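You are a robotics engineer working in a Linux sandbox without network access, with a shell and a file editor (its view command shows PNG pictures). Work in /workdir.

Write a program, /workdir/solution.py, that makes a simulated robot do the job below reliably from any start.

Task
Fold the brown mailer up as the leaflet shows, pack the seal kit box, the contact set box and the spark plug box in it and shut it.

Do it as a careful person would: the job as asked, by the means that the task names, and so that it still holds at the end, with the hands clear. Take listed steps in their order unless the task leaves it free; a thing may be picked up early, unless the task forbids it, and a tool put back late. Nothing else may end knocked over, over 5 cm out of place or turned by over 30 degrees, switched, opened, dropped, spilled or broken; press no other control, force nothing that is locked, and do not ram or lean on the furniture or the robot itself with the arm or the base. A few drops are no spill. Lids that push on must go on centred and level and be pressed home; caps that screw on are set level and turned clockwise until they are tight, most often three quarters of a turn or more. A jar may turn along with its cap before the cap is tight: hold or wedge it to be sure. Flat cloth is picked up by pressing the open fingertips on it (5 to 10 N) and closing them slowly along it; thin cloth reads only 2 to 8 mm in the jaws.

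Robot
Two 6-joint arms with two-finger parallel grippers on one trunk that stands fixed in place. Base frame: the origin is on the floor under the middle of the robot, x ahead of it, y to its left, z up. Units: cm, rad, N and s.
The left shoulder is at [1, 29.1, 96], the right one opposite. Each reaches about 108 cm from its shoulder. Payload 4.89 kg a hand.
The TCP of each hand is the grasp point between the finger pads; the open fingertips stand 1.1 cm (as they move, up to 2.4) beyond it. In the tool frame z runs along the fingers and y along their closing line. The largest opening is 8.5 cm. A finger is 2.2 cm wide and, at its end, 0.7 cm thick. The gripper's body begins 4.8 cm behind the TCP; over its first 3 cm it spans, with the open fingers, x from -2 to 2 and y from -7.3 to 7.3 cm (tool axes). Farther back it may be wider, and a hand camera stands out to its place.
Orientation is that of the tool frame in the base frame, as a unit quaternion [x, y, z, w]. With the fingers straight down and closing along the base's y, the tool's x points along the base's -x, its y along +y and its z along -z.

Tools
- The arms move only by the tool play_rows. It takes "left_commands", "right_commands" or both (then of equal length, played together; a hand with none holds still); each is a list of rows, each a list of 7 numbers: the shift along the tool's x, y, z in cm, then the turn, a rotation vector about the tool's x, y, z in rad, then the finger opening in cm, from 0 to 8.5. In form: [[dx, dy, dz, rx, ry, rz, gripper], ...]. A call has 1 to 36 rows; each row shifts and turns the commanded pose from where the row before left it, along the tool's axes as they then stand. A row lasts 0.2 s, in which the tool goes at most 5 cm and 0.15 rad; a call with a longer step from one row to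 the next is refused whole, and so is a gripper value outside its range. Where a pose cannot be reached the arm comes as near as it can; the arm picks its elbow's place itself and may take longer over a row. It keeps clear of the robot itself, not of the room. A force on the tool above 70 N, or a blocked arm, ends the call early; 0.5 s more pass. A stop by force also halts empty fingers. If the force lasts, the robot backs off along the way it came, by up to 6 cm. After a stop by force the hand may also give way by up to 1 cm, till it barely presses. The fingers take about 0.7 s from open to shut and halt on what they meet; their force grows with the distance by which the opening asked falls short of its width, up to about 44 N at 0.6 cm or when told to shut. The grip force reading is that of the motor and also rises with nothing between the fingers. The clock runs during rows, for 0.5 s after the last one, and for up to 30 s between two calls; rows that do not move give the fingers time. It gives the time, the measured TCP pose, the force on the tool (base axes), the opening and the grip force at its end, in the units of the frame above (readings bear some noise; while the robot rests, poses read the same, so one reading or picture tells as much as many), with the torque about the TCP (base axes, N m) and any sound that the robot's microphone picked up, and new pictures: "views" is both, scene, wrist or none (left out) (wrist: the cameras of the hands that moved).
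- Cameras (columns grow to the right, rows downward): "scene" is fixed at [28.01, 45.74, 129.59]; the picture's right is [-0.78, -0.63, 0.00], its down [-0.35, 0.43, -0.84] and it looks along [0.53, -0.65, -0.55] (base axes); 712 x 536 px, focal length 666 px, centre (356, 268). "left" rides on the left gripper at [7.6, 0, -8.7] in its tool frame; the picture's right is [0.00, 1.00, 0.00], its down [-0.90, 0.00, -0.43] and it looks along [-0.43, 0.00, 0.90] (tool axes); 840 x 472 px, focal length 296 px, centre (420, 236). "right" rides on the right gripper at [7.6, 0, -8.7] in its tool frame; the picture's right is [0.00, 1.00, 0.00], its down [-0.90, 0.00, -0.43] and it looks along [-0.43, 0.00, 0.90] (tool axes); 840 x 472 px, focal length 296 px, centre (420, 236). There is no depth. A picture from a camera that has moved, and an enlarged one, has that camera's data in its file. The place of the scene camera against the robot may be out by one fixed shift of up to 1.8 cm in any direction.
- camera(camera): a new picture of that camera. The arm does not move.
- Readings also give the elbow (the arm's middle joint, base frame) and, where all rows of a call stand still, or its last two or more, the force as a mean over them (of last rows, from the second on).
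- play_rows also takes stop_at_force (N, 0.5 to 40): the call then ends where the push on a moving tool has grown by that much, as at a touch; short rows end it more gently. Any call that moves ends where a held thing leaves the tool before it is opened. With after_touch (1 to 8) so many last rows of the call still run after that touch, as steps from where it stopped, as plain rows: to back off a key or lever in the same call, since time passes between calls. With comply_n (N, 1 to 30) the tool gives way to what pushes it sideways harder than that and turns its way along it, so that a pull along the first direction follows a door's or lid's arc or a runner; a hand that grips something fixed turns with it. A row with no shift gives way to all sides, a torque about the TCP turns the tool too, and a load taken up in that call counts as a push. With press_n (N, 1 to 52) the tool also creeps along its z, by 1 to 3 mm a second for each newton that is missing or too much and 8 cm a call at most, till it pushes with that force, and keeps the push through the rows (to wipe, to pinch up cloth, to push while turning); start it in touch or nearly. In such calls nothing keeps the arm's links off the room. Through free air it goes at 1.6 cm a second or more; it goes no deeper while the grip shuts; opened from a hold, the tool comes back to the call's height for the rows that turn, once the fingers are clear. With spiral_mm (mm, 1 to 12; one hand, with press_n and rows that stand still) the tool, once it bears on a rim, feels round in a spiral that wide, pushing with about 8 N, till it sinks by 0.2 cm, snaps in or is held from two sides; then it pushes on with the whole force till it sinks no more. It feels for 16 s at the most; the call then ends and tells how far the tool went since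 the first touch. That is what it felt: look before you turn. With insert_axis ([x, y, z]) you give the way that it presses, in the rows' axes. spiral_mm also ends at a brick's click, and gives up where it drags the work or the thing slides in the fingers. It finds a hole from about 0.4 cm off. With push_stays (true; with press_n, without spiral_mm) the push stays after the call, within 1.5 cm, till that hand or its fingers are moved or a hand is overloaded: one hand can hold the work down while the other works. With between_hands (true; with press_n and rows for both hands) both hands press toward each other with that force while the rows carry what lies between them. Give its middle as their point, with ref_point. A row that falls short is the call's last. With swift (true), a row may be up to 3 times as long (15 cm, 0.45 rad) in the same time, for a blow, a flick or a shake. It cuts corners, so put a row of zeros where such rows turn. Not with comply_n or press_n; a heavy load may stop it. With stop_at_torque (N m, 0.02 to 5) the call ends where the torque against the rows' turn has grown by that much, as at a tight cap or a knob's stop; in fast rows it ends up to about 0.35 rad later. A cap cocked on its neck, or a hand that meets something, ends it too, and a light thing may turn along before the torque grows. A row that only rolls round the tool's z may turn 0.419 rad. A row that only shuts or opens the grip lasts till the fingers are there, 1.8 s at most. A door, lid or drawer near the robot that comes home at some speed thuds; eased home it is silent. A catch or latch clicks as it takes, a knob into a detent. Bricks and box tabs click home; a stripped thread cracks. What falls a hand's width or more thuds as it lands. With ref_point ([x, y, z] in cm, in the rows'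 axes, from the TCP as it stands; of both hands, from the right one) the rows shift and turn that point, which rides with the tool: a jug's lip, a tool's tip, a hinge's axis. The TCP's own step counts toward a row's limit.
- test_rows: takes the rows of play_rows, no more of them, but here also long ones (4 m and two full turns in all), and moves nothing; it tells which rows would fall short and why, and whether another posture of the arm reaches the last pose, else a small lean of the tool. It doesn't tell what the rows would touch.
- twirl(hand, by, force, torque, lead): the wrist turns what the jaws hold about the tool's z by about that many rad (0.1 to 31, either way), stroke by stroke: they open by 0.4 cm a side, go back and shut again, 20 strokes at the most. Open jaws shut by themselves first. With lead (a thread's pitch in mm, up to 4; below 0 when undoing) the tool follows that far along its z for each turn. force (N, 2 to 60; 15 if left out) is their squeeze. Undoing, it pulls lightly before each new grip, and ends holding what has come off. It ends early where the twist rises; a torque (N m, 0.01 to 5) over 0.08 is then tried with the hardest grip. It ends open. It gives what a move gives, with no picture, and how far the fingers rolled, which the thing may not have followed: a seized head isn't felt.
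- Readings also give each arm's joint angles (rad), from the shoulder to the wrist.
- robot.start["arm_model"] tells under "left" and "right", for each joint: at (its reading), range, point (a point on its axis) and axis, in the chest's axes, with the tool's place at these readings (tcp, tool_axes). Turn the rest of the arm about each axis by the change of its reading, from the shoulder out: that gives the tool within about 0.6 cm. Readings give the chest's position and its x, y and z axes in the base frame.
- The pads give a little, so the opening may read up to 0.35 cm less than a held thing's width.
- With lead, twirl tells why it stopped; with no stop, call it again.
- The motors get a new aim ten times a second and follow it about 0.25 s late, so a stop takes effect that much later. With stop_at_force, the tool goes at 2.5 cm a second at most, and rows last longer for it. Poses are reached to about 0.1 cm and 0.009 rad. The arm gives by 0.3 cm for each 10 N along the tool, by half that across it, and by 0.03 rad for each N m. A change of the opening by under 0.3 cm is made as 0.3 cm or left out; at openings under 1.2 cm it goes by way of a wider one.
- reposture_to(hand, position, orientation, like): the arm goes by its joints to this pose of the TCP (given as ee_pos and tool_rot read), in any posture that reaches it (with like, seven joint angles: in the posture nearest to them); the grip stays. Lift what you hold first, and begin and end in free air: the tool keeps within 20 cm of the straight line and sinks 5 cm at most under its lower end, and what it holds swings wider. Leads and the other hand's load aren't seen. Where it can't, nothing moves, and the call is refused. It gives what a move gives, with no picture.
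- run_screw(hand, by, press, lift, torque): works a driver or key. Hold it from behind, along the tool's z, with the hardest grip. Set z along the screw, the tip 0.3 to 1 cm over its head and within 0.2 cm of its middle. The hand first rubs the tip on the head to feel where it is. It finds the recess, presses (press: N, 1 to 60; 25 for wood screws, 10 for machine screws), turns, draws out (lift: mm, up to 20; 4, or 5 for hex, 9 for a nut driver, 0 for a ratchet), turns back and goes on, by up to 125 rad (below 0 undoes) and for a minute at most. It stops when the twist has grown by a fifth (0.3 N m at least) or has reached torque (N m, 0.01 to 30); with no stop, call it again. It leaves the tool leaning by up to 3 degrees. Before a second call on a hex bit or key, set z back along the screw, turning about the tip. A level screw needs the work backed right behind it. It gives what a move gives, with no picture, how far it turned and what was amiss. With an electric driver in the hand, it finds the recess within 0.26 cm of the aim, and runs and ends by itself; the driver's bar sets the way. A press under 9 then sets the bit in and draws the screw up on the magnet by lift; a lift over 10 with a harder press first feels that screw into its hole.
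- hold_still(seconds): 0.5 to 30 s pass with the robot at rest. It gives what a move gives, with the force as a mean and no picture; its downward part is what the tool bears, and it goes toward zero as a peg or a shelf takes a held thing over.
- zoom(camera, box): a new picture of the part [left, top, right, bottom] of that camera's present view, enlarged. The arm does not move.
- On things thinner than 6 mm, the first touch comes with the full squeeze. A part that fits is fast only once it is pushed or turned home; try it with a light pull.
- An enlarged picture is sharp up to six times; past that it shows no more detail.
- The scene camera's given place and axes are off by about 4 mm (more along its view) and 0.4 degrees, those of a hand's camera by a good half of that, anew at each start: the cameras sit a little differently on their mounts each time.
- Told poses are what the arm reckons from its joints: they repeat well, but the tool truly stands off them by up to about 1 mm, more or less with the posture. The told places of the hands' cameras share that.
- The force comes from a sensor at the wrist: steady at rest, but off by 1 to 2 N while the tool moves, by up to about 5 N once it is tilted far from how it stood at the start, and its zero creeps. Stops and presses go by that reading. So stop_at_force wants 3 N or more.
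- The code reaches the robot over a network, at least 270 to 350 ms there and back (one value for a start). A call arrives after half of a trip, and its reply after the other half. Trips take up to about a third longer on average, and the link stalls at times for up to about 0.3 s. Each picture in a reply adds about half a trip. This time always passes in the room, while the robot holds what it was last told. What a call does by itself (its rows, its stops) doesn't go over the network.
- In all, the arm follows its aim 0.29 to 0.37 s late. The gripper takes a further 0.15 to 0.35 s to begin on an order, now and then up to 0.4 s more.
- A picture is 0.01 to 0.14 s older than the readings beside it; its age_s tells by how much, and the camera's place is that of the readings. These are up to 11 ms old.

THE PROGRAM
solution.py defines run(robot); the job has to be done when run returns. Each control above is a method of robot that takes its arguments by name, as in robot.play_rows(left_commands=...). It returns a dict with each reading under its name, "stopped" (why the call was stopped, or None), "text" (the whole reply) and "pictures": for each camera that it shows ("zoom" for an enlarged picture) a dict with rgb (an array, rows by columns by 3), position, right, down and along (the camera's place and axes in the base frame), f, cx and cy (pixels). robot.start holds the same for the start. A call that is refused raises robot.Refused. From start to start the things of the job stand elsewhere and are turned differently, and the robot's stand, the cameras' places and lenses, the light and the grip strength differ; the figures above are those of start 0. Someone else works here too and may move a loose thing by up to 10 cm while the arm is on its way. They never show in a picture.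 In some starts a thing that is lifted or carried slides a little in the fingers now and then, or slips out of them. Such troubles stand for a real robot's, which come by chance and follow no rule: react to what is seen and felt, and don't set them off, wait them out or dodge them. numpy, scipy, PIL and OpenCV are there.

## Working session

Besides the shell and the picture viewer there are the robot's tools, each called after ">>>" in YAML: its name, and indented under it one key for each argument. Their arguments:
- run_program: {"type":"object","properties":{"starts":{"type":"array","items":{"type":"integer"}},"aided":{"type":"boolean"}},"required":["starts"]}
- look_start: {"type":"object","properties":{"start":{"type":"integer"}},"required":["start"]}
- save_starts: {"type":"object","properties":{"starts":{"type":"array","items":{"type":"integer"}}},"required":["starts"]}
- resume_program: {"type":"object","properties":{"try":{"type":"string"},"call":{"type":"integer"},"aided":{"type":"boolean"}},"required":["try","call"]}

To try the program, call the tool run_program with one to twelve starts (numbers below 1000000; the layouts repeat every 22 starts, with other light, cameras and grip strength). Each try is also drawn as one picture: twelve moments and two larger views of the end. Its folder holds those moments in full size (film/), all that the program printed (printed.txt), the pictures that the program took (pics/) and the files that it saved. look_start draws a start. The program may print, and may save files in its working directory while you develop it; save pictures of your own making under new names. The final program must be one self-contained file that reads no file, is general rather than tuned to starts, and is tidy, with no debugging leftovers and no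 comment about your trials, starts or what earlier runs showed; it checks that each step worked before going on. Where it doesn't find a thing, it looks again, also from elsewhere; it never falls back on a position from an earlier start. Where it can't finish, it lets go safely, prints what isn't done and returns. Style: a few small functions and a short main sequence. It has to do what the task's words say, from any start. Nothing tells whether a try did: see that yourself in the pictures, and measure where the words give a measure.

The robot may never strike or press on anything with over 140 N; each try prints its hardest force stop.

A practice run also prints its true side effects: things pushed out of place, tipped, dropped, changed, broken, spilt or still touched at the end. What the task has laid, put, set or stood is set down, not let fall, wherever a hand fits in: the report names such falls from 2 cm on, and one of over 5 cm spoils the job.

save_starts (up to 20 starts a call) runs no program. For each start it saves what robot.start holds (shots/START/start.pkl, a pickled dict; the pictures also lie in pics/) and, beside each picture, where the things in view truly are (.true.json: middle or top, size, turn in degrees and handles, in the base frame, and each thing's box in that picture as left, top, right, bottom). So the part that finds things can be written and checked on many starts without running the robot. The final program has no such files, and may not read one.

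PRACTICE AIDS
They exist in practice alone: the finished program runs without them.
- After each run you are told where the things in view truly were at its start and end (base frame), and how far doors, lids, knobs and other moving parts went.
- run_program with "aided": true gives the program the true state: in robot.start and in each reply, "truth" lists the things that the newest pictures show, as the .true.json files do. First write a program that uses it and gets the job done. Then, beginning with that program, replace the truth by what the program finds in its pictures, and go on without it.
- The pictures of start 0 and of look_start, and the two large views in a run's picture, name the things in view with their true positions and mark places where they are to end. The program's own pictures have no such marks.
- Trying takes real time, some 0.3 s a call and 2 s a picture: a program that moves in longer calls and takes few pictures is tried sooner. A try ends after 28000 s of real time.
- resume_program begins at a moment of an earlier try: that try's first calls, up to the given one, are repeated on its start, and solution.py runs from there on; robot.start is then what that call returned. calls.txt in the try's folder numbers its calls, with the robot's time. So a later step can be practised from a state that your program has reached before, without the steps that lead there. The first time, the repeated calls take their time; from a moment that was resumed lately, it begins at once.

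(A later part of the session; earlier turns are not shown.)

```bash
cd /workdir/dev; cat f/c_vision.py
```

```text
# ---------------------------------------------------------------- seeing
# Things are found by their outlines: a model is drawn into each picture and moved till it covers the thing's colour.

Box = namedtuple("Box", "pose size")
Kind = namedtuple("Kind", "size colour put final")      # put: where it is set down in the mailer; final: pushed to
BOXES = {"seal kit box": Kind((6.0, 4.5, 1.8), "green", -2.4, -5.15),
         "contact set box": Kind((5.8, 4.0, 1.8), "blue", 2.6, 5.4),
         "spark plug box": Kind((8.8, 2.4, 2.2), "yellow", 0.25, 0.25)}
GOOD_FIT, FAIR_FIT = 0.006, 0.04       # shares of an outline's area that are drawn amiss


def morph(mask, operation, size):
    return cv2.morphologyEx(mask.astype(np.uint8), operation, np.ones((size, size), np.uint8)) > 0


def tints(rgb):
    """How warm and how green each pixel is, whatever its brightness, and that brightness."""
    smooth = cv2.GaussianBlur(rgb.astype(np.float32), (0, 0), 0.8) + 4
    red, green, blue = np.log(smooth).transpose(2, 0, 1)
    return red - blue, green - (red + blue) / 2, smooth.max(axis=2)


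def table_tints(rgb):
    """The tints of the blue-grey table top, which give this camera's colour cast."""
    warm, green, bright = tints(rgb)
    top = (warm < np.percentile(warm[bright > 55], 15) + 0.15) & (bright > 55)
    return np.median(warm[top]), np.median(green[top])


class View:
    """A picture from a hand's camera, with its pixels sorted by colour."""

    def __init__(self, hand, picture, cast, mount, table):
        self.hand, self.focus, self.centre = hand, picture["f"], vec(picture["cx"], picture["cy"]) - 0.5
        self.told = vec(*picture["position"]) - (0, 0, table), np.array([picture[k] for k in ("right", "down", "along")], float)
        self.remount(mount)
        warm, green, bright = tints(picture["rgb"])
        warm, green, self.bright = warm - cast[0], green - cast[1], bright
        colours = {"green": (green > 0.13) & (warm < 0.5), "blue": (warm < -0.22) & (np.abs(green) < 0.13),
                   "yellow": (green > 0.17 * np.maximum(warm, 0.75)) & (warm > 0.55)}
        self.colours = {name: morph(mask & (bright > 25), cv2.MORPH_OPEN, 2) for name, mask in colours.items()}
        plain = ~morph(np.any(list(self.colours.values()), axis=0), cv2.MORPH_DILATE, 9)
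        self.top = morph(plain & (warm < 0.2) & (bright > 30), cv2.MORPH_OPEN, 3)
        card = morph(plain & (warm > 0.58) & (bright > 25), cv2.MORPH_OPEN, 3)
        self.known = morph(self.top | card, cv2.MORPH_CLOSE, 7) & plain
        self.card, self.clutter = self.known & (warm > 0.42), None

    def remount(self, error):
        """Allow for an error of the camera's mount: a shift and a turn, in the camera's own axes."""
        place, axes = self.told
        self.place, self.axes = place + error[:3] @ axes, turn(error[3:], 1) @ axes

    def project(self, points):
        """The pixels of those points (x, y, height over the table) that are in front of the camera."""
        seen = (points - self.place) @ self.axes.T
        seen = seen[seen[:, 2] > 1]
        return seen[:, :2] / seen[:, 2:] * self.focus + self.centre

    def ground(self, pixels, height=0.0):
        """Where the rays of these pixels come down to this height."""
        rays = (pixels - self.centre) / self.focus @ self.axes[:2] + self.axes[2]
        return self.place[:2] + rays[..., :2] * ((self.place[2] - height) / np.maximum(-rays[..., 2:], 1e-3))

    def sample(self, mask, places):
        """The mask's values at these places on the table; false outside the picture."""
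        seen = (np.c_[places, np.zeros(len(places))] - self.place) @ self.axes.T
        pixels = np.round(seen[:, :2] / np.maximum(seen[:, 2:], 1e-3) * self.focus + self.centre).astype(int)
        inside = np.all((pixels >= 0) & (pixels < mask.shape[::-1]), axis=1)
        column, line = (pixels * inside[:, None]).T
        return inside & mask[line, column]


class Blot:
    """The pixels of a view that a thing covers, and those of which it is known whether it does."""

    def __init__(self, view, covered, known, margin):
        left, top, width, height = cv2.boundingRect(covered.astype(np.uint8))
        self.view, self.corner = view, np.maximum(vec(left, top) - margin, 0).astype(int)
        window = np.s_[self.corner[1]:top + height + margin, self.corner[0]:left + width + margin]
        self.covered, self.known = (mask[window].astype(np.uint8) * 255 for mask in (covered, known))

    def drawn(self, solids):
        canvas = np.zeros_like(self.known)
        for solid in solids:
            pixels = self.view.project(solid) - self.corner
            if len(pixels) > 2:
                cv2.fillConvexPoly(canvas, cv2.convexHull(np.round(pixels * 16).astype(np.int32)), 255, shift=4)
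        return canvas & self.known

    def misfit(self, solids, blur):
        """The drawn solids less the covered pixels, blurred over so many pixels."""
        size = [max(round(side / blur), 1) for side in self.known.shape[::-1]]
        drawn, covered = (cv2.resize(mask, size, interpolation=cv2.INTER_AREA) for mask in (self.drawn(solids), self.covered))
        return cv2.GaussianBlur((drawn.astype(np.float32) - covered) / 255, (5, 5), 0.9).ravel()


def misfit(blots, solids, blur):
    return np.concatenate([blot.misfit(solids, blur) for blot in blots])


def mismatch(blots, solids, blur=3):
    """The share of the covered pixels that is drawn amiss."""
    return float(np.sum(misfit(blots, solids, blur) ** 2) * blur ** 2 / max(sum(np.count_nonzero(b.covered) for b in blots), 1))


def refine(errors, start, steps, spreads, blurs):
    """Gauss-Newton on errors(x, blur). Steps shift the outline by about a pixel; x is within about spreads of start."""
    x, pull = np.array(start, float), 0.3 / np.square(spreads)
    for blur in blurs:
        nudges = np.asarray(steps) * blur * 0.6
        slopes = np.array([errors(x + nudge, blur) - errors(x - nudge, blur) for nudge in np.diag(nudges)]) / (2 * nudges[:, None])
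        change = np.linalg.solve(slopes @ slopes.T + np.diag(pull), slopes @ errors(x, blur) + pull * (x - start))
        x -= np.clip(change, -4 * nudges, 4 * nudges)
    return x


def slab(outline):
    """Points along the edges of both faces of a flat panel."""
    edges = zip(outline, outline[1:] + outline[:1])
    rim = np.concatenate([np.linspace(a, b, int(np.hypot(*(vec(*a) - b)) / 2) + 1, endpoint=False) for a, b in edges])
    return np.concatenate([np.c_[rim, np.full(len(rim), face)] for face in (-0.4 * BOARD, 0.4 * BOARD)])


SLABS = {name: slab(panel[3]) for name, panel in PANELS.items()}


def mailer_solids(frame, folds):
    axes, poses = yawed(frame[2]), {name: panel_pose(name, folds) for name in PANELS}
    return [SLABS[name] @ (axes @ rot).T + axes @ shift + (*frame[:2], 0) for name, (rot, shift) in poses.items()]


def box_solids(box):
    corners = np.array([(a, b, c) for a in (-0.5, 0.5) for b in (-0.5, 0.5) for c in (0, 1)]) * box.size
    return [np.c_[to_room(box.pose, corners[:, :2]), corners[:, 2]]]


def card_blot(view, edge, earlier=None):
    """The largest patch of card over the table and the patches near it, as against bare table.

    What an earlier view showed as clutter, such as the brown drawings on the leaflet, is left out.
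    """
    places = view.ground(np.dstack(np.meshgrid(*(np.arange(side) for side in view.card.shape[::-1]))))
    over_table = (places[..., 0] > edge + 0.7) & (places[..., 0] < edge + 70) & (np.abs(places[..., 1]) < 50)
    card = view.card & over_table
    if earlier:
        card[card] = ~earlier.sample(earlier.clutter, places[card])
    count, labels, stats, middles = cv2.connectedComponentsWithStats(card.astype(np.uint8))
    keep = np.zeros(count, bool)
    if count > 1:
        middles = view.ground(middles[1:])
        keep[1:] = np.linalg.norm(middles - middles[np.argmax(stats[1:, cv2.CC_STAT_AREA])], axis=1) < 24
    return Blot(view, keep[labels], keep[labels] | view.known & ~view.card & over_table, 60)


def mark_clutter(view, frame, folds):
    """Note what this view shows in the colour of card, besides the mailer."""
    everywhere = np.ones_like(view.card)
    mailer = Blot(view, everywhere, everywhere, 0).drawn(mailer_solids(frame, folds))
    view.clutter = morph(view.card & ~morph(mailer, cv2.MORPH_DILATE, 11), cv2.MORPH_DILATE, 21) & (mailer == 0)
    return view


def bent(folds):
    return [name for name, angle in folds.items() if abs(angle) > 3]


def fit_mailer(blots, frame, folds, loose=(), blurs=(8, 5, 3, 2, 2)):
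    """The mailer's frame and fold angles, starting from these; the angles named in loose are fitted too."""
    def state(x):
        return x[:3], {**folds, **dict(zip(loose, x[3:]))}

    return state(refine(lambda x, blur: misfit(blots, mailer_solids(*state(x)), blur), [*frame, *(folds[name] for name in loose)],
                        [0.12, 0.12, 0.4] + [1.2] * len(loose), [10, 10, 30] + [4] * len(loose), blurs))


def search_mailer(blots, folds):
    """The mailer's frame when nothing is known of it: each heading is tried, about the middle of the card."""
    def middle(masks):
        places = np.concatenate([blot.view.ground(np.argwhere(mask)[::7, ::-1] + blot.corner) for blot, mask in zip(blots, masks)])
        return places.mean(axis=0) if len(places) else vec(0, 0)

    seen, frames = middle([blot.covered for blot in blots]), []
    for yaw in range(-180, 180, 30):
        frame = vec(*seen, yaw)
        for _ in range(3):
            frame[:2] += np.clip(seen - middle([blot.drawn(mailer_solids(frame, folds)) for blot in blots]), -6, 6)
        frames.append(fit_mailer(blots, frame, folds, blurs=(24, 16, 12, 8, 5))[0])
    return min(frames, key=lambda frame: mismatch(blots, mailer_solids(frame, folds)))


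def read_folds(blots, frame, folds, names):
    """Swing each of these panels to where it fits best. One that is hidden keeps the angle that it has."""
    folds = dict(folds)
    for name in names:
        angles = np.r_[folds[name], np.arange(-40, 101, 10)]
        errors = [np.sum(misfit(blots, mailer_solids(frame, {**folds, name: angle}), 3) ** 2) for angle in angles]
        folds[name] = float(angles[np.argmin(errors + 4 * (angles != folds[name]) + 0.02 * np.abs(angles - folds[name]))])
    return folds


def track_mailer(blots, frame, folds, expected):
    """The mailer's frame and folds after a step that should have left the expected angles, and the mismatch."""
    stages = [{**folds, **{name: folds[name] + part * (angle - folds[name]) for name, angle in expected.items()}}
              for part in ((1, 0.5, 0) if expected else (1,))]
    best = (frame, folds, 1.0)
    for search in (False, True):
        for stage in stages:
            place, state = fit_mailer(blots, search_mailer(blots, stage) if search else frame, stage, blurs=(12, 8, 5))
            loose = sorted({*bent(state), *expected})
            for blurs in ((12, 8, 5), (6, 4, 3), (3, 2, 2)):
                place, state = fit_mailer(blots, place, read_folds(blots, place, state, expected), loose, blurs)
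            amiss = mismatch(blots, mailer_solids(place, state))
            if amiss < 0.8 * best[2]:
                best = (vec(*place[:2], wrap(place[2])), state, amiss)
            if best[2] < GOOD_FIT:
                return best
    return best


def fit_mounts(blots, frame, folds):
    """The errors of the cameras' mounts, from views of the mailer from several sides."""
    def errors(x, blur):
        mounts = dict(zip(HANDS, x[3:].reshape(2, 6)))
        for blot in blots:
            blot.view.remount(mounts[blot.view.hand])
        return misfit(blots, mailer_solids(x[:3], folds), blur)

    best = refine(errors, [*frame] + [0] * 12, [0.12, 0.12, 0.4] + [0.12, 0.12, 0.25, 0.2, 0.2, 0.3] * 2,
                  [10, 10, 30] + [0.2] * 12, (5, 3, 2, 2, 2))
    errors(best, 2)
    return best[:3], dict(zip(HANDS, best[3:].reshape(2, 6)))


def box_blots(view, colour, edge):
    """The patches of this colour that lie over the table and are of a box's size. Glare counts as unknown."""
    patches = morph(view.colours[colour], cv2.MORPH_CLOSE, 13).astype(np.uint8)
    count, labels, stats, middles = cv2.connectedComponentsWithStats(patches)
    for label in 1 + np.argsort(-stats[1:, cv2.CC_STAT_AREA])[:4]:
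        hull = cv2.convexHull(np.argwhere(labels == label)[:, ::-1].astype(np.int32))
        x, y = view.ground(middles[label], 1.5)
        if (stats[label, cv2.CC_STAT_AREA] > 80 and edge < x < edge + 65 and abs(y) < 55
                and 4 < cv2.contourArea(view.ground(hull[:, 0], 1.5).astype(np.float32)) < 90):
            covered = cv2.fillConvexPoly(np.zeros_like(patches), hull, 1) > 0
            around = view.bright[view.known & morph(covered, cv2.MORPH_DILATE, 61)]
            shade = view.bright / (np.median(around) if len(around) else 100)
            yield vec(x, y), Blot(view, covered, covered | (view.known | (shade > 0.65)) & (shade < 1.3), 90)


def find_box(views, kind, edge):
    """The box, lying flat or on its side, from the view that shows it best; None if no view shows enough of it."""
    length, width, height = kind.size
    sizes = [kind.size] + [(length, height, width)] * (width - height > 1)
    best = (0.2, None)
    for view in views:
        for (middle, blot), size, yaw in product(box_blots(view, kind.colour, edge), sizes, (0, 45, 90, 135)):
            box = Box(refine(lambda x, blur: blot.misfit(box_solids(Box(x, size)), blur), [*middle, yaw],
                             [0.1, 0.1, 2], [5, 5, 90], (12, 8, 6, 4, 3, 2, 2)), size)
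            area = cv2.contourArea(cv2.convexHull(view.project(box_solids(box)[0]).astype(np.float32)))
            shown = min(np.count_nonzero(blot.covered) / area, 0.9) * (1 if size == kind.size else 0.7)
            best = max(best, (shown - 3 * mismatch([blot], box_solids(box), 2), box), key=lambda entry: entry[0])
    return best[1]


def table_edge(views):
    """Where the table top begins; its edge lies square to the robot."""
    xs, ys = np.arange(30, 80, 0.2), np.arange(-45, 45, 0.5)
    places = np.dstack(np.meshgrid(xs, ys, indexing="ij")).reshape(-1, 2)
    share = np.any([view.sample(view.top, places) for view in views], axis=0).reshape(len(xs), -1).mean(axis=1)
    return float(xs[np.argmax(np.lib.stride_tricks.sliding_window_view(share, 15).min(axis=1) > 0.25)])
```

```bash
cd /workdir/dev; cat f/e_pack.py f/g_main.py
```

```text
# ---------------------------------------------------------------- the small boxes

SHOULDER = {"left": vec(6, 42), "right": vec(6, -42)}
REACH = 88.5        # how far from the shoulder an upright hand works with ease
SQUEEZE = 0.25      # how far the jaws are told to shut past a carton's width
FOREARM = 26.6      # from the wrist to the fingertips


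def distance(hand, point):
    return float(np.linalg.norm(point[:2] - SHOULDER[hand]))


def nearest_hand(point):
    return min(HANDS, key=lambda hand: distance(hand, point))


def grip_plan(box, hand):
    """How to take a box: its width across the jaws, the hand's heading and its leans along and across the box."""
    out = box.pose[:2] - SHOULDER[hand]
    bearing = np.degrees(np.arctan2(out[1], out[0]))
    need = np.degrees(np.arcsin(np.clip((distance(hand, box.pose) - REACH) / FOREARM, 0, 1)))
    plans = []
    for width, yaw in ((box.size[1], box.pose[2]), (box.size[0], box.pose[2] + 90)):
        skew = wrap(yaw - bearing, 180)
        across = np.clip(need * sin(skew), -7, 7)
        along = (need - across * sin(skew)) / max(cos(skew), 0.2)
        if width < 6.5:
            plans.append((max(along, 30), width, bearing + skew, min(along, 36), across))
    return min(plans)[1:]


def in_tray(job, box):
    return job.tabs[-1] > 0 and np.all(np.abs(to_frame(job.arms.frame, box.pose[:2])) < (6, 9.5))


def grasp(job, box, hand):
    """The frame in which a box is gripped, the hold on it and the opening on the way there."""
    width, heading, along, across = grip_plan(box, hand)
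    play = 2.4
    if in_tray(job, box):
        play, along, across = 1.3, 0, 0
        heading = job.arms.frame[2] + wrap(heading - job.arms.frame[2], 180)
    hold = at((0, 0, 0.55 + 1.07 * sin(along)), tool(-along, across), width, 2)
    return vec(*box.pose[:2], heading), hold._replace(grip=width - SQUEEZE), min(width + play, 8.5)


def pick(job, name):
    """Look at a box from close by, grip it and lift it off. Returns the hand, its hold and the box."""
    arms, box = job.arms, job.find(name)
    hand = nearest_hand(box.pose)
    frame, hold, opening = grasp(job, box, hand)
    for _ in range(4):
        arms.play({hand: [raised(hold, np.clip(arms.here(hand).tcp[2] - 5, 9, 22), opening), raised(hold, 9, opening)]}, frame)
        box, hover = find_box([job.view(hand)], BOXES[name], job.edge), frame
        del job.boxes[name]
        job.expect(box, f"the {name} is not where it was")
        job.boxes[name] = box
        frame, hold, opening = grasp(job, box, hand)
        if np.all(np.abs(frame - hover) < (1.5, 1.5, 15)):
            break
    arms.play({hand: [raised(hold, 3.5, opening)._replace(rows=4)]}, frame)
    job.expect(not arms.play({hand: [raised(hold, 0, opening)]}, frame, feel=8), f"a finger met the {name}")
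    arms.play({hand: [hold]}, frame)
    job.expect(arms.holds(hand), f"the {name} is not between the jaws")
    arms.carrier = hand
    arms.play({hand: [raised(hold, 3.5)]}, frame, step=2)
    return hand, hold, box


def set_down(job, hand, hold, frame, play):
    """Lower a held box till it stands, and open the jaws by so much."""
    arms = job.arms
    arms.play({hand: [raised(hold, 1.6)._replace(rows=3)]}, frame, step=3)
    job.expect(arms.holds(hand), "the box has slipped from the jaws")
    arms.play({hand: [raised(hold, -0.3)]}, frame, step=0.3, feel=4)
    arms.carrier, here = None, arms.here(hand)._replace(grip=min(hold.grip + SQUEEZE + play, 8.5), rows=2)
    arms.play({hand: [here]}, ROOM)
    arms.play({hand: [raised(here, 3.2)._replace(rows=3)]}, ROOM)


def outline(box, margin=0.0):
    """Points round a box's foot, in the room."""
    half = np.array(box.size[:2]) / 2 + margin
    points = np.array([(a * half[0], b * half[1]) for a in (-1, 0, 1) for b in (-1, 0, 1)])
    return to_room(box.pose, points)


def in_the_way(points, start, goal):
    """Whether any of these points is where the blank passes from start to goal, or where the hands work there."""
    u, v = to_frame(goal, points).T
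    from_lid = np.hypot(u - 8, np.maximum(np.abs(v) - 13.3, 0))
    if np.any((np.abs(u) < 5) & (np.abs(v) < 41) | (u < 14) & (np.abs(v) < 25) | (from_lid < 11)):
        return True
    for frame in route(start, goal):
        u, v = to_frame(frame, points).T
        if np.any((np.abs(u) < 7.5) & (np.abs(v) < 24) | (u > -14) & (u < 29.5) & (np.abs(v) < np.where(u < 11, 19, 15))):
            return True
    return False


def free_spot(job, name, hand, goal):
    """The nearest place in easy reach where a box is out of the way and the open hand has room round it."""
    box, others = job.boxes[name], [b.pose[:2] for other, b in job.boxes.items() if other != name]
    spots = [vec(x, y, 0) for x in np.arange(job.edge + 8, 93, 1.5) for y in np.arange(-46, 46.1, 1.5)]
    ring = np.c_[cos(np.arange(12) * 30), sin(np.arange(12) * 30)]
    for spot in sorted(spots, key=lambda spot: np.linalg.norm(spot[:2] - box.pose[:2])):
        if (distance(hand, spot) < REACH - 2 and nearest_hand(spot) == hand
                and all(np.linalg.norm(spot[:2] - other) > 10 for other in others)
                and not in_the_way(to_room(spot, ring * (max(box.size) / 2 + 1.5)), job.arms.frame, goal)
                and job.bare(to_room(spot, np.r_[ring * 3, ring * 6.5]))):
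            return spot
    raise Trouble(f"no free place for the {name}")


def put_aside(job, name, goal):
    """Set a box down where it is in easy reach and out of the way."""
    box = job.find(name)
    spot = free_spot(job, name, nearest_hand(box.pose), goal)
    hand, hold, box = pick(job, name)
    job.arms.play({hand: [raised(hold, 3.5)]}, spot, step=3)
    set_down(job, hand, hold, spot, 1.6)
    job.boxes[name] = box._replace(pose=spot)


def too_far(box):
    return distance(nearest_hand(box.pose), box.pose) > REACH + 2.5


def carry_in(job, hand, hold, box):
    """Carry a box over the side wall to above its place: round the lid's wings, and low for as long as it can be."""
    arms, (u, v) = job.arms, to_frame(job.arms.frame, box.pose[:2]) - hold.tcp[:2]
    if not in_tray(job, box):
        lane = np.copysign(23, v + hold.tcp[1]) - hold.tcp[1]
        stops = [(u, v), (u, lane if u > 0 and abs(v) < abs(lane) else v), (min(u, 12), lane), (0, lane), (0, lane * 0.7)]
        arms.play({hand: [raised(hold, 3.2, u=u, v=v) for u, v in stops] + [raised(hold, 7, v=lane * 0.7)]}, step=3)
    for _ in range(3):
        idle = mirrored([VIEW]) if hand == "left" else [VIEW]
        arms.play({other: [raised(hold, 7)] if other == hand else idle for other in HANDS}, step=3)
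        if job.in_place():
            return
        job.expect(job.see([job.view(other) for other in HANDS]), "the mailer can't be made out")


def stowed(job, name, box):
    """Whether a box leaves room for the tuck, the wings and, beside it, the fingers that bring the last box."""
    u, v = to_frame(job.arms.frame, outline(box)).T
    final = BOXES[name].final
    return in_tray(job, box) and u.min() > -5.1 and np.abs(v).max() < 8.5 and (abs(final) < 1 or np.min(v * np.sign(final)) > 2.1)


def pack(job, name):
    """Set a box down in the mailer, where the hand has room, push it over to its place and look at what is in there."""
    arms, (_, _, put, final) = job.arms, BOXES[name]
    if too_far(job.find(name)):
        put_aside(job, name, arms.frame)
        job.look()
    hand, hold, box = pick(job, name)
    hold = raised(hold, BOARD, u=0.4, v=put)
    carry_in(job, hand, hold, box)
    set_down(job, hand, hold, arms.frame, 0.6)
    if final != put:
        push, half = np.sign(final - put), hold.grip / 2
        first, last = put - push * (half + 1.7), final - push * (half + 0.9)
        arms.play({hand: [at((0.4, first, 4), tool(), rows=6), at((0.4, first, 0.9), tool(), rows=3),
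                          at((0.4, last, 0.9), tool(), rows=6), at((0.4, last - push, 1.5), tool(), rows=2)]})
    arms.play({hand: [at((0, put / 2, 10), tool(), arms.aim[hand].grip), at((-1, 0, 15), tool(), 6)]})
    views = {other: job.view(other) for other in HANDS}
    job.see(views.values())
    for other in {name, *job.packed}:
        job.packed.discard(other)
        box = job.boxes[other] = find_box([views[hand]], BOXES[other], job.edge) or job.boxes[other]
        if stowed(job, other, box):
            job.packed.add(other)


# ---------------------------------------------------------------- laying the blank out

PIVOT = vec(4, 0)       # the point about which the blank sweeps the smallest circle
BACK_NOOK, FRONT_NOOK, TUCK_NOOK = (5.8, 14.75), (-5.8, 14.75), (22.4, 8.3)


def route(start, goal, count=12):
    """The blank's poses on its way: first it is shifted, then it is turned."""
    first, last = to_room(start, PIVOT), to_room(goal, PIVOT)
    stations = [(first + (last - first) * part, start[2]) for part in np.linspace(0, 1, 5)]
    stations += [(last, yaw) for yaw in np.linspace(start[2], goal[2], count + 1)[1:]]
    return [vec(*(pivot - to_room(vec(0, 0, yaw), PIVOT)), yaw) for pivot, yaw in stations]


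def work_place(job):
    """Where the blank is to lie: square to the robot, where both arms can lean their hands all round it."""
    x = max(62, job.edge + 8.4)
    if 10.2 < x - job.edge < 14:       # keep the lifting finger off the table's very edge
        x = job.edge + (10.2 if x - job.edge < 12 else 14)

    def bother(goal):
        crowd = sum(in_the_way(outline(box), job.arms.frame, goal) for box in map(job.find, BOXES))
        return crowd, abs(goal[1] - job.arms.frame[1])

    return min((vec(x, y, 0) for y in (-4, -2, 0, 2, 4)), key=bother)


def nook_plan(job, goal):
    """Two opposite inner corners of the outline by which the fingertips can take the blank toward the goal."""
    start, plans = job.arms.frame, []
    for limit in (60, 40, 25):
        yaw = start[2] - np.clip(wrap(start[2]), -limit, limit)
        frames = route(start, vec(*(to_room(goal, PIVOT) - to_room(vec(0, 0, yaw), PIVOT)), yaw), 6)
        for corner in (BACK_NOOK, TUCK_NOOK):
            for side in (1, -1):
                nooks = [vec(*corner) * (1, side), vec(*FRONT_NOOK) * (1, -side)]
                nooks.sort(key=lambda nook: -to_room(start, nook)[1])
                left, right = (np.array([to_room(frame, nook) for frame in frames]) for nook in nooks)
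                reach = max(distance(hand, p) for hand, path in zip(HANDS, (left, right)) for p in path)
                slack = min((left - right)[:, 1].min() - 14, REACH + 1 - reach,
                            min(left[:, 0].min(), right[:, 0].min()) - job.edge - 2.5)
                plans.append((slack > 0, limit if slack > 0 else 0, corner == BACK_NOOK and slack > 0, slack, nooks, frames))
    return max(plans, key=lambda plan: plan[:4])[4:]


def slide_blank(job, goal):
    """Stand a fingertip in each of two inner corners of the blank and slide it over the table."""
    arms = job.arms
    nooks, frames = nook_plan(job, goal)
    # The fingertips' narrow sides are square and their backs are bevelled; a bevel that turns the card rides up on it.
    square_to_u = (frames[-1][2] - frames[0][2]) * nooks[0].prod() >= 0
    spin, half = (0, vec(1.07, 0.62)) if square_to_u else (90, vec(0.62, 1.07))
    spin -= 180 * np.round((spin + (frames[0][2] + frames[-1][2]) / 2) / 180)

    def pin(nook, frame, play=0.12, z=-0.03, rows=1):
        spot = to_room(frame, nook + np.sign(nook) * (half + play))
        return at((*spot, z), tool(0, 0, frame[2] + spin), rows=rows)

    def pins(*stations):
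        return {hand: [pin(nook, *station) for station in stations] for hand, nook in zip(HANDS, nooks)}

    arms.play(pins((frames[0], 1.3, 12), (frames[0], 1.3, 5)), ROOM)
    job.expect(job.in_place(), "the mailer has been moved")
    arms.play(pins((frames[0], 1.3, 0.8), (frames[0], 1.3, -0.03, 3), (frames[0], 0.12, -0.03, 4)), ROOM)
    arms.play(pins(*[(frame,) for frame in frames[1:]]), ROOM, step=1.2, swing=0.06)
    arms.play(pins((frames[-1], 0.7, 0.05, 2), (frames[-1], 0.9, 10)), ROOM)
    arms.frame = frames[-1]


def feel_table(job):
    """Touch the blank with each hand, to learn the table's height as that hand reckons it."""
    arms, middle = job.arms, to_room(job.arms.frame, PIVOT - (3, 0))
    frame = vec(*middle, 0)
    arms.both([at((0, 13, 10), tool())], frame=frame)
    for hand, side in HANDS.items():
        arms.play({hand: [at((0, 6 * side, 2.5), tool())]}, frame)
        job.expect(arms.play({hand: [at((0, 6 * side, -3), tool())]}, frame, step=0.25, feel=4), "no table under the hand")
        arms.table[hand] = arms.reading(hand)[0][2] - finger_length(0) - BOARD
        arms.play({hand: [at((0, 6 * side, 3), tool(), rows=2), at((0, 13 * side, 10), tool())]}, frame)
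    job.felt = True


# ---------------------------------------------------------------- the job

VIEW = at((-3, 22, 25), tool(), rows=4)
TOP = np.dstack(np.meshgrid(np.arange(40, 110), np.arange(-60, 60), indexing="ij")).reshape(-1, 2)


class Job:
    """The arms, and what is known of the things on the table."""

    def __init__(self, robot):
        self.robot, self.arms = robot, Arms(robot)
        self.casts = {hand: table_tints(robot.start["pictures"][hand]["rgb"]) for hand in HANDS}
        self.mounts = {hand: np.zeros(6) for hand in HANDS}
        self.backdrops, self.edge, self.clear = {}, None, set()
        self.folds = {name: 0.0 for name in PANELS}
        self.boxes, self.packed = {}, set()
        self.felt, self.tabs = False, {1: 0, -1: 0}

    @staticmethod
    def expect(condition, trouble):
        if not condition:
            raise Trouble(trouble)

    def view(self, hand, picture=None):
        """What a hand's camera shows. Places where it shows bare table are noted."""
        picture = picture or self.robot.camera(camera=hand)["pictures"][hand]
        view = View(hand, picture, self.casts[hand], self.mounts[hand], self.arms.table[hand])
        self.clear.update(map(tuple, TOP[view.sample(view.top, TOP)].tolist()))
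        return view

    def bare(self, points):
        return all(tuple(point) in self.clear for point in np.round(points).astype(int).tolist())

    def blots(self, views):
        return [card_blot(view, self.edge, self.backdrops.get(view.hand)) for view in views]

    def park(self, frame):
        self.arms.both([VIEW], frame=frame, step=4.8)
        self.arms.catch_up()

    def see(self, views, expected=None):
        """Take the mailer's place and folds from these views; expected are the angles that the last step should leave."""
        blots, expected = self.blots(views), expected or {}
        frame, folds, amiss = track_mailer(blots, self.arms.frame, self.folds, expected)
        if amiss > FAIR_FIT:
            everything = {name: expected.get(name, angle) for name, angle in self.folds.items() if name != "base"}
            frame, folds, amiss = track_mailer(blots, frame, self.folds, everything)
        if amiss <= FAIR_FIT:
            self.arms.frame, self.folds = frame, folds
        return amiss <= FAIR_FIT

    def note_boxes(self, views):
        """Note boxes that are new or have moved; a view from afar tells less than the close one that came before."""
        for name, kind in BOXES.items():
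            box = find_box(views, kind, self.edge)
            if box is None or name in self.packed and in_tray(self, box):
                continue
            self.packed.discard(name)
            if name not in self.boxes or np.linalg.norm((box.pose - self.boxes[name].pose)[:2]) > 2:
                self.boxes[name] = box

    def look(self, expected=None):
        """Find the mailer and the boxes from above; look again from elsewhere if it has moved or can't be made out."""
        for shift in (0, 0, -5, 5):
            over = vec(np.clip(self.arms.frame[0] + shift, 56, 80), np.clip(self.arms.frame[1], -18, 18), 0)
            self.park(over)
            views = [self.view(hand) for hand in HANDS]
            if self.see(views, expected):
                self.note_boxes(views)
                if shift or np.linalg.norm((self.arms.frame - over)[:2]) < 5:
                    return views
        raise Trouble("the mailer can't be made out")

    def survey(self):
        views = [self.view(hand, self.robot.start["pictures"][hand]) for hand in HANDS]
        self.park(vec(59, 0, 0))
        views += [self.view(hand) for hand in HANDS]
        self.edge = table_edge(views)
        self.arms.frame = search_mailer(self.blots(views), self.folds)
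        self.note_boxes(views)
        self.look()

    def calibrate(self):
        """Look at the flat blank with the hands turned three ways, to learn how the cameras sit on their mounts."""
        views, halfway = self.look(), at((4, 25, 25), tool(0, 0, -75))
        for way in (halfway, at((12, 21, 25), tool(0, 0, -150))):
            self.arms.both([way], step=4.8)
            views += [self.view(hand) for hand in HANDS]
        self.arms.both([halfway, VIEW], step=4.8)
        blots = self.blots(views)
        frame, mounts = fit_mounts(blots, self.arms.frame, self.folds)
        self.expect(mismatch(blots, mailer_solids(frame, self.folds)) < FAIR_FIT, "the views of the blank disagree")
        self.arms.frame, self.mounts = frame, mounts
        self.backdrops = {view.hand: mark_clutter(view, frame, self.folds) for view in views[:2]}

    def find(self, name):
        """A box as it was last seen; one that is missing is looked for from several places."""
        for x, y in ((62, 36), (76, 34), (76, 14), (58, 14)):
            if name not in self.boxes:
                self.arms.both([at((x, y, 26), tool(), 8.5, 4)], frame=ROOM, step=4.8)
                self.note_boxes([self.view(hand) for hand in HANDS])
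        self.expect(name in self.boxes, f"the {name} is nowhere to be seen")
        return self.boxes[name]

    def in_place(self):
        """Whether the mailer, seen from where the hands are now, still lies where it did."""
        blots, known = self.blots([self.view(hand) for hand in HANDS]), self.arms.frame
        frame, folds = fit_mailer(blots, known, self.folds, bent(self.folds), (16, 10, 6, 4))
        return np.all(np.abs(frame - known) < (0.8, 0.8, 3)) and mismatch(blots, mailer_solids(frame, folds)) < 0.15

    def approach(self, lead, aide, side=1):
        """Bring the hands up to the mailer, and make sure that it wasn't moved meanwhile."""
        known = self.arms.frame
        self.arms.move(lead, aide, side)
        if not self.in_place():
            self.arms.let_go()
            self.look()
            self.expect(np.all(np.abs(self.arms.frame - known) < (0.5, 0.5, 2)), "the mailer has been moved")
            self.arms.move(lead, aide, side)


def attempt(job, what, action, done, tries=4, folds=None):
    """Do a step until it is seen to be done; folds are the angles that it should leave."""
    for _ in range(tries):
        if done():
            return
        try:
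            action()
        except Trouble as trouble:
            print(f"{what}: {trouble}")
            job.arms.let_go()
        job.look(folds)
    job.expect(done(), what)


def fold(job, what, action, slack, **folds):
    attempt(job, what, action, lambda: all(job.folds[name] > angle - slack for name, angle in folds.items()), folds=folds)


def lay_out(job):
    """Clear the work place and slide the blank there."""
    attempt(job, "feel the table", lambda: feel_table(job), lambda: job.felt)
    goal = work_place(job)
    for name in BOXES:
        attempt(job, f"move the {name} out of the way", lambda: put_aside(job, name, goal),
                lambda: not in_the_way(outline(job.find(name)), job.arms.frame, goal) and not too_far(job.find(name)), 5)
    attempt(job, "lay the blank out", lambda: slide_blank(job, goal),
            lambda: np.all(np.abs(wrap(job.arms.frame - goal)) < (1, 1.5, 2.5)), 7)
    attempt(job, "set the cameras up", job.calibrate, lambda: job.backdrops)


def fold_up(job):
    fold(job, "crease the walls", lambda: (lay_out(job), start_walls(job)), 18, front=43, back=38)
    fold(job, "fold the back wall", lambda: fold_back_wall(job), 25, back=82, lid=-16, back_ear=-34, back_ear_r=-34)
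    fold(job, "fold the front wall", lambda: fold_front_wall(job), 25, front=86, front_ear=-35, front_ear_r=-35)
    for hand, side in HANDS.items():
        fold(job, f"fold the {hand} ears in", lambda: fold_ears(job, side), 60,
             **{sided(name, side): 90 for name in ("front_ear", "back_ear")})
    for hand, side in HANDS.items():
        roll = {sided(name, side): 90 for name in ("outer", "top", "inner")}
        attempt(job, f"roll the {hand} wall in till its tabs click", lambda: roll_side(job, side),
                lambda: job.tabs[side] >= 2 and job.folds[sided("outer", side)] > 80, folds=roll)


def fill_and_shut(job):
    attempt(job, "pack the boxes", lambda: pack(job, next(name for name in BOXES if name not in job.packed)),
            lambda: len(job.packed) == len(BOXES), 12)
    fold(job, "fold the wings and the tuck", lambda: crease_flaps(job), 25, wing=62, wing_r=62, tuck=56)
    fold(job, "shut the lid", lambda: shut_lid(job), 8, lid=90, wing=89, wing_r=89, tuck=90)


def run(robot):
    job = Job(robot)
    try:
        job.survey()
        lay_out(job)
        fold_up(job)
        fill_and_shut(job)
        print("The mailer is folded, packed and shut.")
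    except (Trouble, robot.Refused) as trouble:
        print(f"Not done, from this step on: {trouble}")
        job.arms.let_go()
```

```bash
cd /workdir/dev; cat f/d_fold.py f/f_lid.py
```

```text
# ---------------------------------------------------------------- folding

HOLDER = tool(0, -22, 90)
HOLD = (0, -3.3)
OVER_HOLD = at((0, -4, 10), HOLDER)
ASIDE = at((-8, 24, 16), tool())


def lift_edge(arms, flank, hinge, length, angle, side=1):
    """Get a fingertip under a flap that lies flat; flank(out, z, lean) is the fingertips' edge, out from the middle.

    The flap is first prised up by friction on its edge and let go, which leaves it bent off the table. Then the
    finger comes in lower than the edge and leans back, so that the edge slides up on it.
    """
    edge, radius = hinge + length, length - 0.38
    arc = [flank(hinge + radius * cos(a), radius * sin(a)) for a in np.linspace(0, angle, 7)[1:]]
    arms.move([flank(edge + 1, 8), flank(edge + 1, 1), flank(edge + 1, -0.12)._replace(rows=4)], side=side)
    arms.move([flank(hinge + radius, -0.12)], side=side, step=0.25)
    arms.move(arc, side=side, step=0.45)
    arms.move([flank(edge + 1.5, radius * sin(angle)), flank(edge + 1.5, 1), flank(edge + 1, 0.1)], side=side, step=1.5)
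    arms.move([flank(edge - 0.3, 0.1), flank(edge - 0.65, 0.5, 12), flank(edge - 1.1, 1.1, 28), flank(edge - 1.75, 1.7, 41)],
              side=side, step=0.5, swing=0.08)


def start_walls(job):
    """Break the creases of the back and the front wall, so that both stand up a little and can be got at.

    With the back wall held down, the front edge is lifted till the base stands upright. When the base is pressed down
    again, the front wall comes to rest on the waiting finger.
    """
    arms, v = job.arms, 2
    holder, presser, pusher, bender = tool(18, -25, 90), tool(10, -30), tool(-40), tool(-42, 15)

    def flank(out, z, lean=0):
        return at((-out, v, z), tool(-lean), spot=FLANK)

    def under(angle, rows=1):
        normal = vec(-sin(angle), 0, -cos(angle))
        return against(vec(5.65 - 15.8 * cos(angle), v, BOARD / 2 + 15.8 * sin(angle)), normal, pusher, BOARD / 2, rows)

    def base(angle):
        return onto(5.65 - 4.15 * cos(angle), 1, 4.15 * sin(angle) + BOARD, presser)

    def front(angle, radius=4.8):
        return touch("front", -5.65 - radius, 3, bender, front=angle)

    job.approach([flank(12.4, 8)], [at((8, -12, 16), tool(9, -15, 45)), onto(10.1, v, 5, holder)])
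    arms.move(aide=press(10.1, v, holder, 1.5))
    lift_edge(arms, flank, -5.65, 17.05, 26)
    arms.move([under(a) for a in (14, 26, 38, 50, 62, 74, 84, 90)] + [under(90, 2)], step=2)
    arms.move([under(70), under(50), under(30), onto(-10, 3, 0.4, tool(-42, 12))], step=3)
    arms.move(aide=[onto(10.1, v, 2, holder), onto(8, 1, 7, tool(18, -28, 45)), onto(4.5, 1, 6, presser), base(55)], step=2)
    arms.move(aide=[base(40), base(25), base(10), onto(1.35, 1, -1.2, presser, 4)], step=0.6)
    arms.move([front(30, 5.3), front(45, 5.1), front(60, 4.9), front(75), front(85)], step=0.7)
    arms.move([front(65), front(38, 5.3), at((-14, 8, 8), bender), ASIDE], step=3)
    arms.move(aide=[onto(1.5, 1, 1.5, presser, 2), onto(0.5, -3, 12, presser)])


def fold_back_wall(job):
    """Raise the lid by its wing, slide down it to the back wall and fold that nearly flat on the base."""
    arms = job.arms
    holder, lifter, upper, lower = tool(-36, -24, 10), tool(0, 35, -158), tool(14, 18, -158), tool(8, 20, -158)

    def wing(angle, behind=0):
        return at(vec(5.65 + 15.1 * cos(angle) + behind, 11.3, 15.1 * sin(angle)) + lifter[:, 2] * 2.6, lifter, spot=FLANK)

    def back(angle, radius=4.5, v=1.5, rot=lower):
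        return touch("back", 5.65 + radius, v, rot, back=angle)

    job.approach([at((10, 24, 22), tool(0, 20, -120)), at((22.5, 19, 17), lifter)], [onto(-2.4, -4.5, 9, holder)])
    arms.move([wing(18, 1.2)], press(-2.4, -3.5, holder, 1.5))
    arms.move([wing(a) for a in (22, 30, 40, 50, 60, 72, 85)]
              + [back(98, 12.5, 9.3, lifter), back(108, 11.5, 7.5, tool(8, 30, -158)), back(112, 9, 4, upper),
                 back(113, rot=upper), back(121, rot=upper)], step=1.2)
    arms.move([back(a) for a in (135, 150, 160, 172)] + [back(172)._replace(rows=3)], step=0.45)
    arms.move([back(150), back(130, rot=upper), at((7, 1.5, 4.8), upper), at((13, 6, 4), tool(8, 35, -158))], step=1.5)
    arms.move([at((15, 18, 6), tool(8, 35, -158)), at((12, 28, 14), tool(0, 10, -100)), ASIDE])
    arms.move(aide=[onto(-2.4, -3.5, 1.5, holder, 2), onto(-3.5, -6, 12, holder)])


def fold_front_wall(job):
    """Fold the front wall nearly flat on the base."""
    arms, holder, v = job.arms, tool(-8, -30), 3

    def hand(angle):
        return tool(*blend(angle, [50, 122, 165], [-42, -30, -22], [18, 24, 24]))

    def front(angle, rows=1):
        return touch("front", -10.25, v, hand(angle), rows=rows, front=angle)

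    job.approach([at((-14, v + 3, 8), hand(0))], [onto(1.5, -3.5, 10, holder)])
    arms.move([at((-12.8, v, 1.8), hand(0)), front(38)], press(2.6, -1.5, holder, 1.6))
    arms.move([front(a) for a in range(60, 151, 15)], step=0.7)
    arms.move([front(160), front(172), front(172, 3)], step=0.5)
    arms.move([front(a) for a in (150, 130, 110, 90, 70)] + [at((-13, 8, 10), hand(70))], step=2)
    arms.move([ASIDE], [onto(2.6, -1.5, 1.5, holder, 2), onto(0.5, -4, 12, holder)])


def fold_ears(job, side):
    """Fold the back ear and the front ear of one side in against their walls."""
    arms, stages = job.arms, [-30, 30, 90, 135, 175]
    leans = {"back": ([0, -5, -15, -22, -22], [48, 45, 35, 22, 15], [-10, 0, 0, 0, 0]),
             "front": ([-15, -10, 0, 8, 12], [10, 20, 30, 22, 15])}

    def hand(wall, angle):
        return tool(*blend(angle, stages, *leans[wall]))

    def ear(wall, angle, radius=3.7, height=2.2, gap=0):
        give, = blend(angle, [-35, 20, 90, 160], [0, 5, 0, -12])
        u = (5.65 + height) * (1 if wall == "back" else -1)
        return touch(wall + "_ear", u, 9.5 + radius, hand(wall, angle), gap, **{wall: 85 + give, wall + "_ear": angle})

    sweep = range(-10, 171, 15)
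    job.approach([at((4, 26, 12), hand("back", 0))], [OVER_HOLD], side)
    arms.move([at((12, 20, 4), hand("back", 0)), ear("back", -52, 4.7, 1.6, 0.3)], press(*HOLD, HOLDER), side)
    arms.move([ear("back", -30, 4.4, 1.8)] + [ear("back", a) for a in sweep], side=side, step=1.2)
    arms.move([ear("back", 150), at((1, 4.5, 3), hand("back", 170)), at((0, 5, 9), hand("back", 170)),
               at((-10, 12, 9), hand("front", -50)), ear("front", -55, 4.2, gap=0.3)], side=side, step=2.5)
    arms.move([ear("front", -30, 4.2)] + [ear("front", a) for a in sweep], side=side, step=1.2)
    arms.move([ear("front", 150), at((-1, 4.5, 3), hand("front", 170)), at((-1, 5, 10), hand("front", 170))],
              side=side, step=3)
    arms.move([ASIDE], [onto(*HOLD, 1.5, HOLDER, 2), OVER_HOLD], side)


def straighten_walls(arms, side):
    """Nudge the front and the back wall upright, so that the ears lie where the side wall rolls over them."""
    fore, hind = tool(-15, 10), tool(5, 65)

    def front(angle, rows=1):
        return touch("front", -10.2, 6, fore, rows=rows, front=angle)

    def wing(angle, v=11.9, rows=1):
        return touch("wing", 16.5, v, hind, rows=rows, back=angle, lid=-16)

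    arms.move([at((-12, 12, 8), fore), front(55), front(75), front(92), front(92, 2), front(70), at((-11, 14, 9), fore),
               at((5, 22, 10), tool(0, 45)), wing(50, 17), wing(50), wing(65), wing(80), wing(94), wing(94, rows=2),
               wing(80), wing(80, 17), at((5, 23, 10), tool(0, 30, -45))], side=side, step=3)


def raise_side(arms, side):
    """Push a flat side flap up against the ears and bend its inner wall over them."""
    def flank(out, z, lean=0):
        return at((0, out, z), tool(0, lean, -90), spot=FLANK)

    def under(angle, radius, lean=42):
        return flank(9.82 + radius * cos(angle), radius * sin(angle), lean)

    def inner(outer, bend, rot, radius):
        return touch("inner", 0, 16.3 + radius, rot, outer=outer, top=max(bend - 14, bend / 2), inner=min(14, bend / 2))

    lift_edge(arms, flank, 16, 5.95, 45, side)
    arms.move([under(13, 9.8), under(22, 8.5), under(36, 8.3), under(50, 8.3, 38)], side=side, step=1)
    arms.move([inner(65, 15, tool(0, 30, -80), 2.2), inner(88, 15, tool(0, 25, -55), 2),
               inner(90, 40, tool(0, 15, -25), 1.8), inner(90, 65, tool(0, 5), 1.8), inner(90, 85, tool(), 2)],
              side=side, step=1.2)
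    arms.move([at((0, 8, 9), tool()), at((0, 9, 14), tool())], side=side, step=2)


def roll_side(job, side):
    """Roll a side wall's inner wall down over the ears, pinch the two together and press the tabs into their slots."""
    arms, hand, seater = job.arms, "left" if side > 0 else "right", tool(1, -25, 22)

    def jaws(v, z, grip, lean_u=0, lean_v=0, rows=2):
        """The tip of the outer finger at v and z."""
        return at((-0.9, v, z), tool(lean_u, lean_v), grip, rows, (0, grip / 2, 0))

    job.approach([at((-8, 20, 14), tool())], [OVER_HOLD], side)
    arms.move(aide=press(*HOLD, HOLDER), side=side)
    if job.folds[sided("outer", side)] < 20:
        if job.folds[sided("outer", -side)] < 45:
            straighten_walls(arms, side)
        raise_side(arms, side)
    arms.move([jaws(22, 14, 4.1, 0, 25), jaws(22, 4.3, 4.1, 0, 40)], side=side)
    arms.move([jaws(10.2, 4.3, 4.1, 0, 40), jaws(10.3, 4.2, 4.1, 0, 20), jaws(10.4, 3.8, 4.1)], side=side, step=1, swing=0.08)
    arms.move([jaws(10.4, 3.1, 3.6), jaws(11.3, 3.1, 3.6, rows=3), jaws(11.3, 3.3, 3.6, -38)], side=side)
    arms.move([jaws(10.85, 3.3, 2.7, -38), jaws(10.4, 3.3, 1.8, -38)], side=side)
    height, clicks = 3.3, arms.clicks
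    arms.move([jaws(9.5, height, 0, -38)], side=side)
    if arms.width(hand) > 1.2:      # the tabs have caught on the floor
        height += 0.7
        arms.move([jaws(9.5, height, 0, -38, rows=4)], side=side)
    job.expect(0.7 < arms.width(hand) < 1.2, "the side wall is not between the jaws")
    arms.move(aide=[onto(*HOLD, 1.5, HOLDER, 2), at((1, -2, 9), tool(0, -25, 45)), onto(3, 6, 8.5, seater)]
              + press(3.1, 9.4, seater, 1.1, 6.1), side=side)
    arms.move([jaws(10.8, height, 2.6, -38, rows=3)], side=side)
    arms.move(aide=[onto(3, 9.4, 7.5, seater, 2), onto(2, 0, 11, seater)], side=side)
    arms.move([jaws(10.8, 10, 2.6, -38), ASIDE], side=side)
    job.tabs[side] += arms.clicks - clicks


# ---------------------------------------------------------------- the lid

def edge_on(name, u, v, slant, grip, short=0, rows=1, **folds):
    """The jaws astride a panel, the fingers lying in its plane; slant is their angle to the panel's u."""
    point, axes = outside(name, u, v, **folds)
    along, shut = -axes @ vec(cos(slant), sin(slant), 0), -axes[:, 2]
    return Way(point - shut * BOARD / 2 - along * (short + 2.36), np.c_[np.cross(shut, along), shut, along], grip, rows)


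def crease_flaps(job):
    """Fold the tuck while the other hand pinches the lid; then take one wing in each hand and fold them in turn."""
    arms, stand = job.arms, {"back": 89, "lid": job.folds["lid"]}

    def lid(grip, short=0, rows=1):
        return edge_on("lid", 19.4, 7, 62, grip, short, rows, **stand)

    def wing(angle, grip=0, short=0, rows=1):
        return edge_on("wing", 16.9, 10.4, 66, grip, short, rows, wing=angle, **stand)

    def tuck(angle):
        return touch("tuck", 26.5, 0, tool(*blend(angle, [0, 110], [-2, -8]), 15), tuck=angle, **stand)

    job.approach([at((2, 14, 26), tool(0, 20)), at((13, 6, 25), tool(-4, 20))],
                 mirrored([at((4, 24, 20), tool(10, 40, -60), 7), lid(7, 9)]))
    arms.move(aide=mirrored([lid(7, 0, 4)]))
    arms.move(aide=mirrored([lid(0, 0, 2)]))
    job.expect(0.15 < arms.width("right") < 0.7, "the lid is not between the jaws")
    arms.move([at((13.5, 0, 23), tool(-4, 15)), tuck(-20)])
    arms.move([tuck(a) for a in range(0, 113, 14)], step=1.2)
    arms.move([tuck(90), tuck(60), at((6, 4, 25), tool(0, 20)), at((6, 20, 23), tool(10, 35, -50), 4),
               wing(0, 4, 8), wing(0, 4, 0, 4)], step=3)
    arms.move([wing(0, rows=2)])
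    arms.move(aide=mirrored([lid(2, 0, 2)]))
    arms.move(aide=mirrored([lid(2, 3.5, 3), wing(0, 2, 1.5, 3), wing(0, 2, 0, 2)]))
    arms.move(aide=mirrored([wing(0, rows=2)]))
    job.expect(all(0.15 < arms.width(hand) < 0.7 for hand in HANDS), "a wing is not between the jaws")
    left = (15, 30, 45, 60, 75, 90, 106, 122, 122, 107, 92, 77, 62, 62, 62, 62, 62, 62)
    right = (10, 20, 30, 40, 45, 50, 52, 54, 54, 69, 84, 99, 114, 122, 122, 102, 82, 62)
    arms.move([wing(a, rows=3) for a in left], mirrored([wing(a, rows=3) for a in right]))
    arms.both([wing(62, 2.5, rows=2)])
    arms.both([wing(62, 2.5, 7, 4), at((-1, 18, 18), tool(-20, 20, -60), 3)])


def lid_corner(angle, along, out=0, off=0, rows=1):
    """Open jaws over the crease of a wing: one finger holds the wing in, the other one lies on the lid."""
    axes = outside("lid", 0, 0, back=89, lid=angle)[1]
    point = outside("wing", 11.4 + along, 11.3, back=89, lid=angle, wing=100)[0] + vec(0, out, 0) - axes[:, 2] * off
    inward, shut = axes @ vec(0, -cos(25), sin(25)), -axes @ vec(0, sin(25), cos(25))
    fingers = inward * sin(66) - axes[:, 0] * cos(66)
    across = np.cross(shut, fingers)
    return at(point, np.c_[across, shut, fingers], 3, rows, (1.07 * np.sign(across @ inward), -1.5, 0))


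def shut_lid(job):
    """Bring the lid down with the wings held in, steer the tuck in behind the front wall and press the lid home.

    The lid would spring open again, so one hand always keeps it down while the other one changes its place.
    """
    arms, start, grip, stopper = job.arms, job.folds["lid"], 3.6, tool(16, -34, 90)

    def tuck(lid, angle, radius, lean=-25):
        point = outside("tuck", 22.4 + radius, 0, back=89, lid=lid, tuck=angle)[0]
        return at(point, tool(lean, 0, -90), grip, spot=(0, -grip / 2, 0))

    def top(lid, behind, lean, rows=1):
        point = outside("lid", 22.4 - behind, 0, back=89, lid=lid)[0]
        return at(point, tool(lean, 0, -90), grip, rows, (0, grip / 2, 0))

    def backstop(gap, z=3.5, rows=1):
        return touch("back", 5.65 + z, 0, stopper, gap, rows, back=89)

    leave = [lid_corner(58, 6.6, 2, 0.3, 2), lid_corner(58, 7, 8, 2)]
    job.approach([lid_corner(start, 9, 9)], mirrored([lid_corner(start, 9, 9)]))
    arms.both([lid_corner(start, 8.3, 3.5)])
    arms.both([lid_corner(start, 8.3)], step=0.5)
    arms.both([lid_corner(a, *blend(a, [-16, 25, 58], [8.3, 6.9, 6.6])) for a in np.linspace(start, 58, 8)[1:]]
              + [lid_corner(58, 6.6, 0.5, rows=2)], step=1, swing=0.1)
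    arms.move(leave + [at((-2, 16, 20), tool(0, 20, -90), grip), at((-4, 0, 19), tool(-10, 0, -90), grip),
                       tuck(42, 56, 2.5, -16)])
    arms.move([tuck(50, 56, 2.6, -20), tuck(57, 60, 2.7)], step=0.7)
    arms.move(aide=mirrored(leave) + [at((12, -12, 10), stopper), backstop(2.5, 5), backstop(0.1, rows=3)])
    arms.move([tuck(57, a, 2.7) for a in (78, 90, 104, 117)]
              + [tuck(63, 117, 2.7, -27), tuck(68, 115, 2.4, -27), tuck(73, 110, 2)], step=0.55)
    arms.move([top(76, 2.2, -10), top(80, 2, 0), top(86, 1.8, 3), top(93, 1.8, 3, 3)], step=0.5, swing=0.1)
    arms.move([at((-5.5, 0, 10), tool(0, 0, -90), grip, 4), at((-6, 20, 16), tool())],
              [backstop(2.5, 5, 3), at((10, -18, 14), tool(0, -10, 45))])
```

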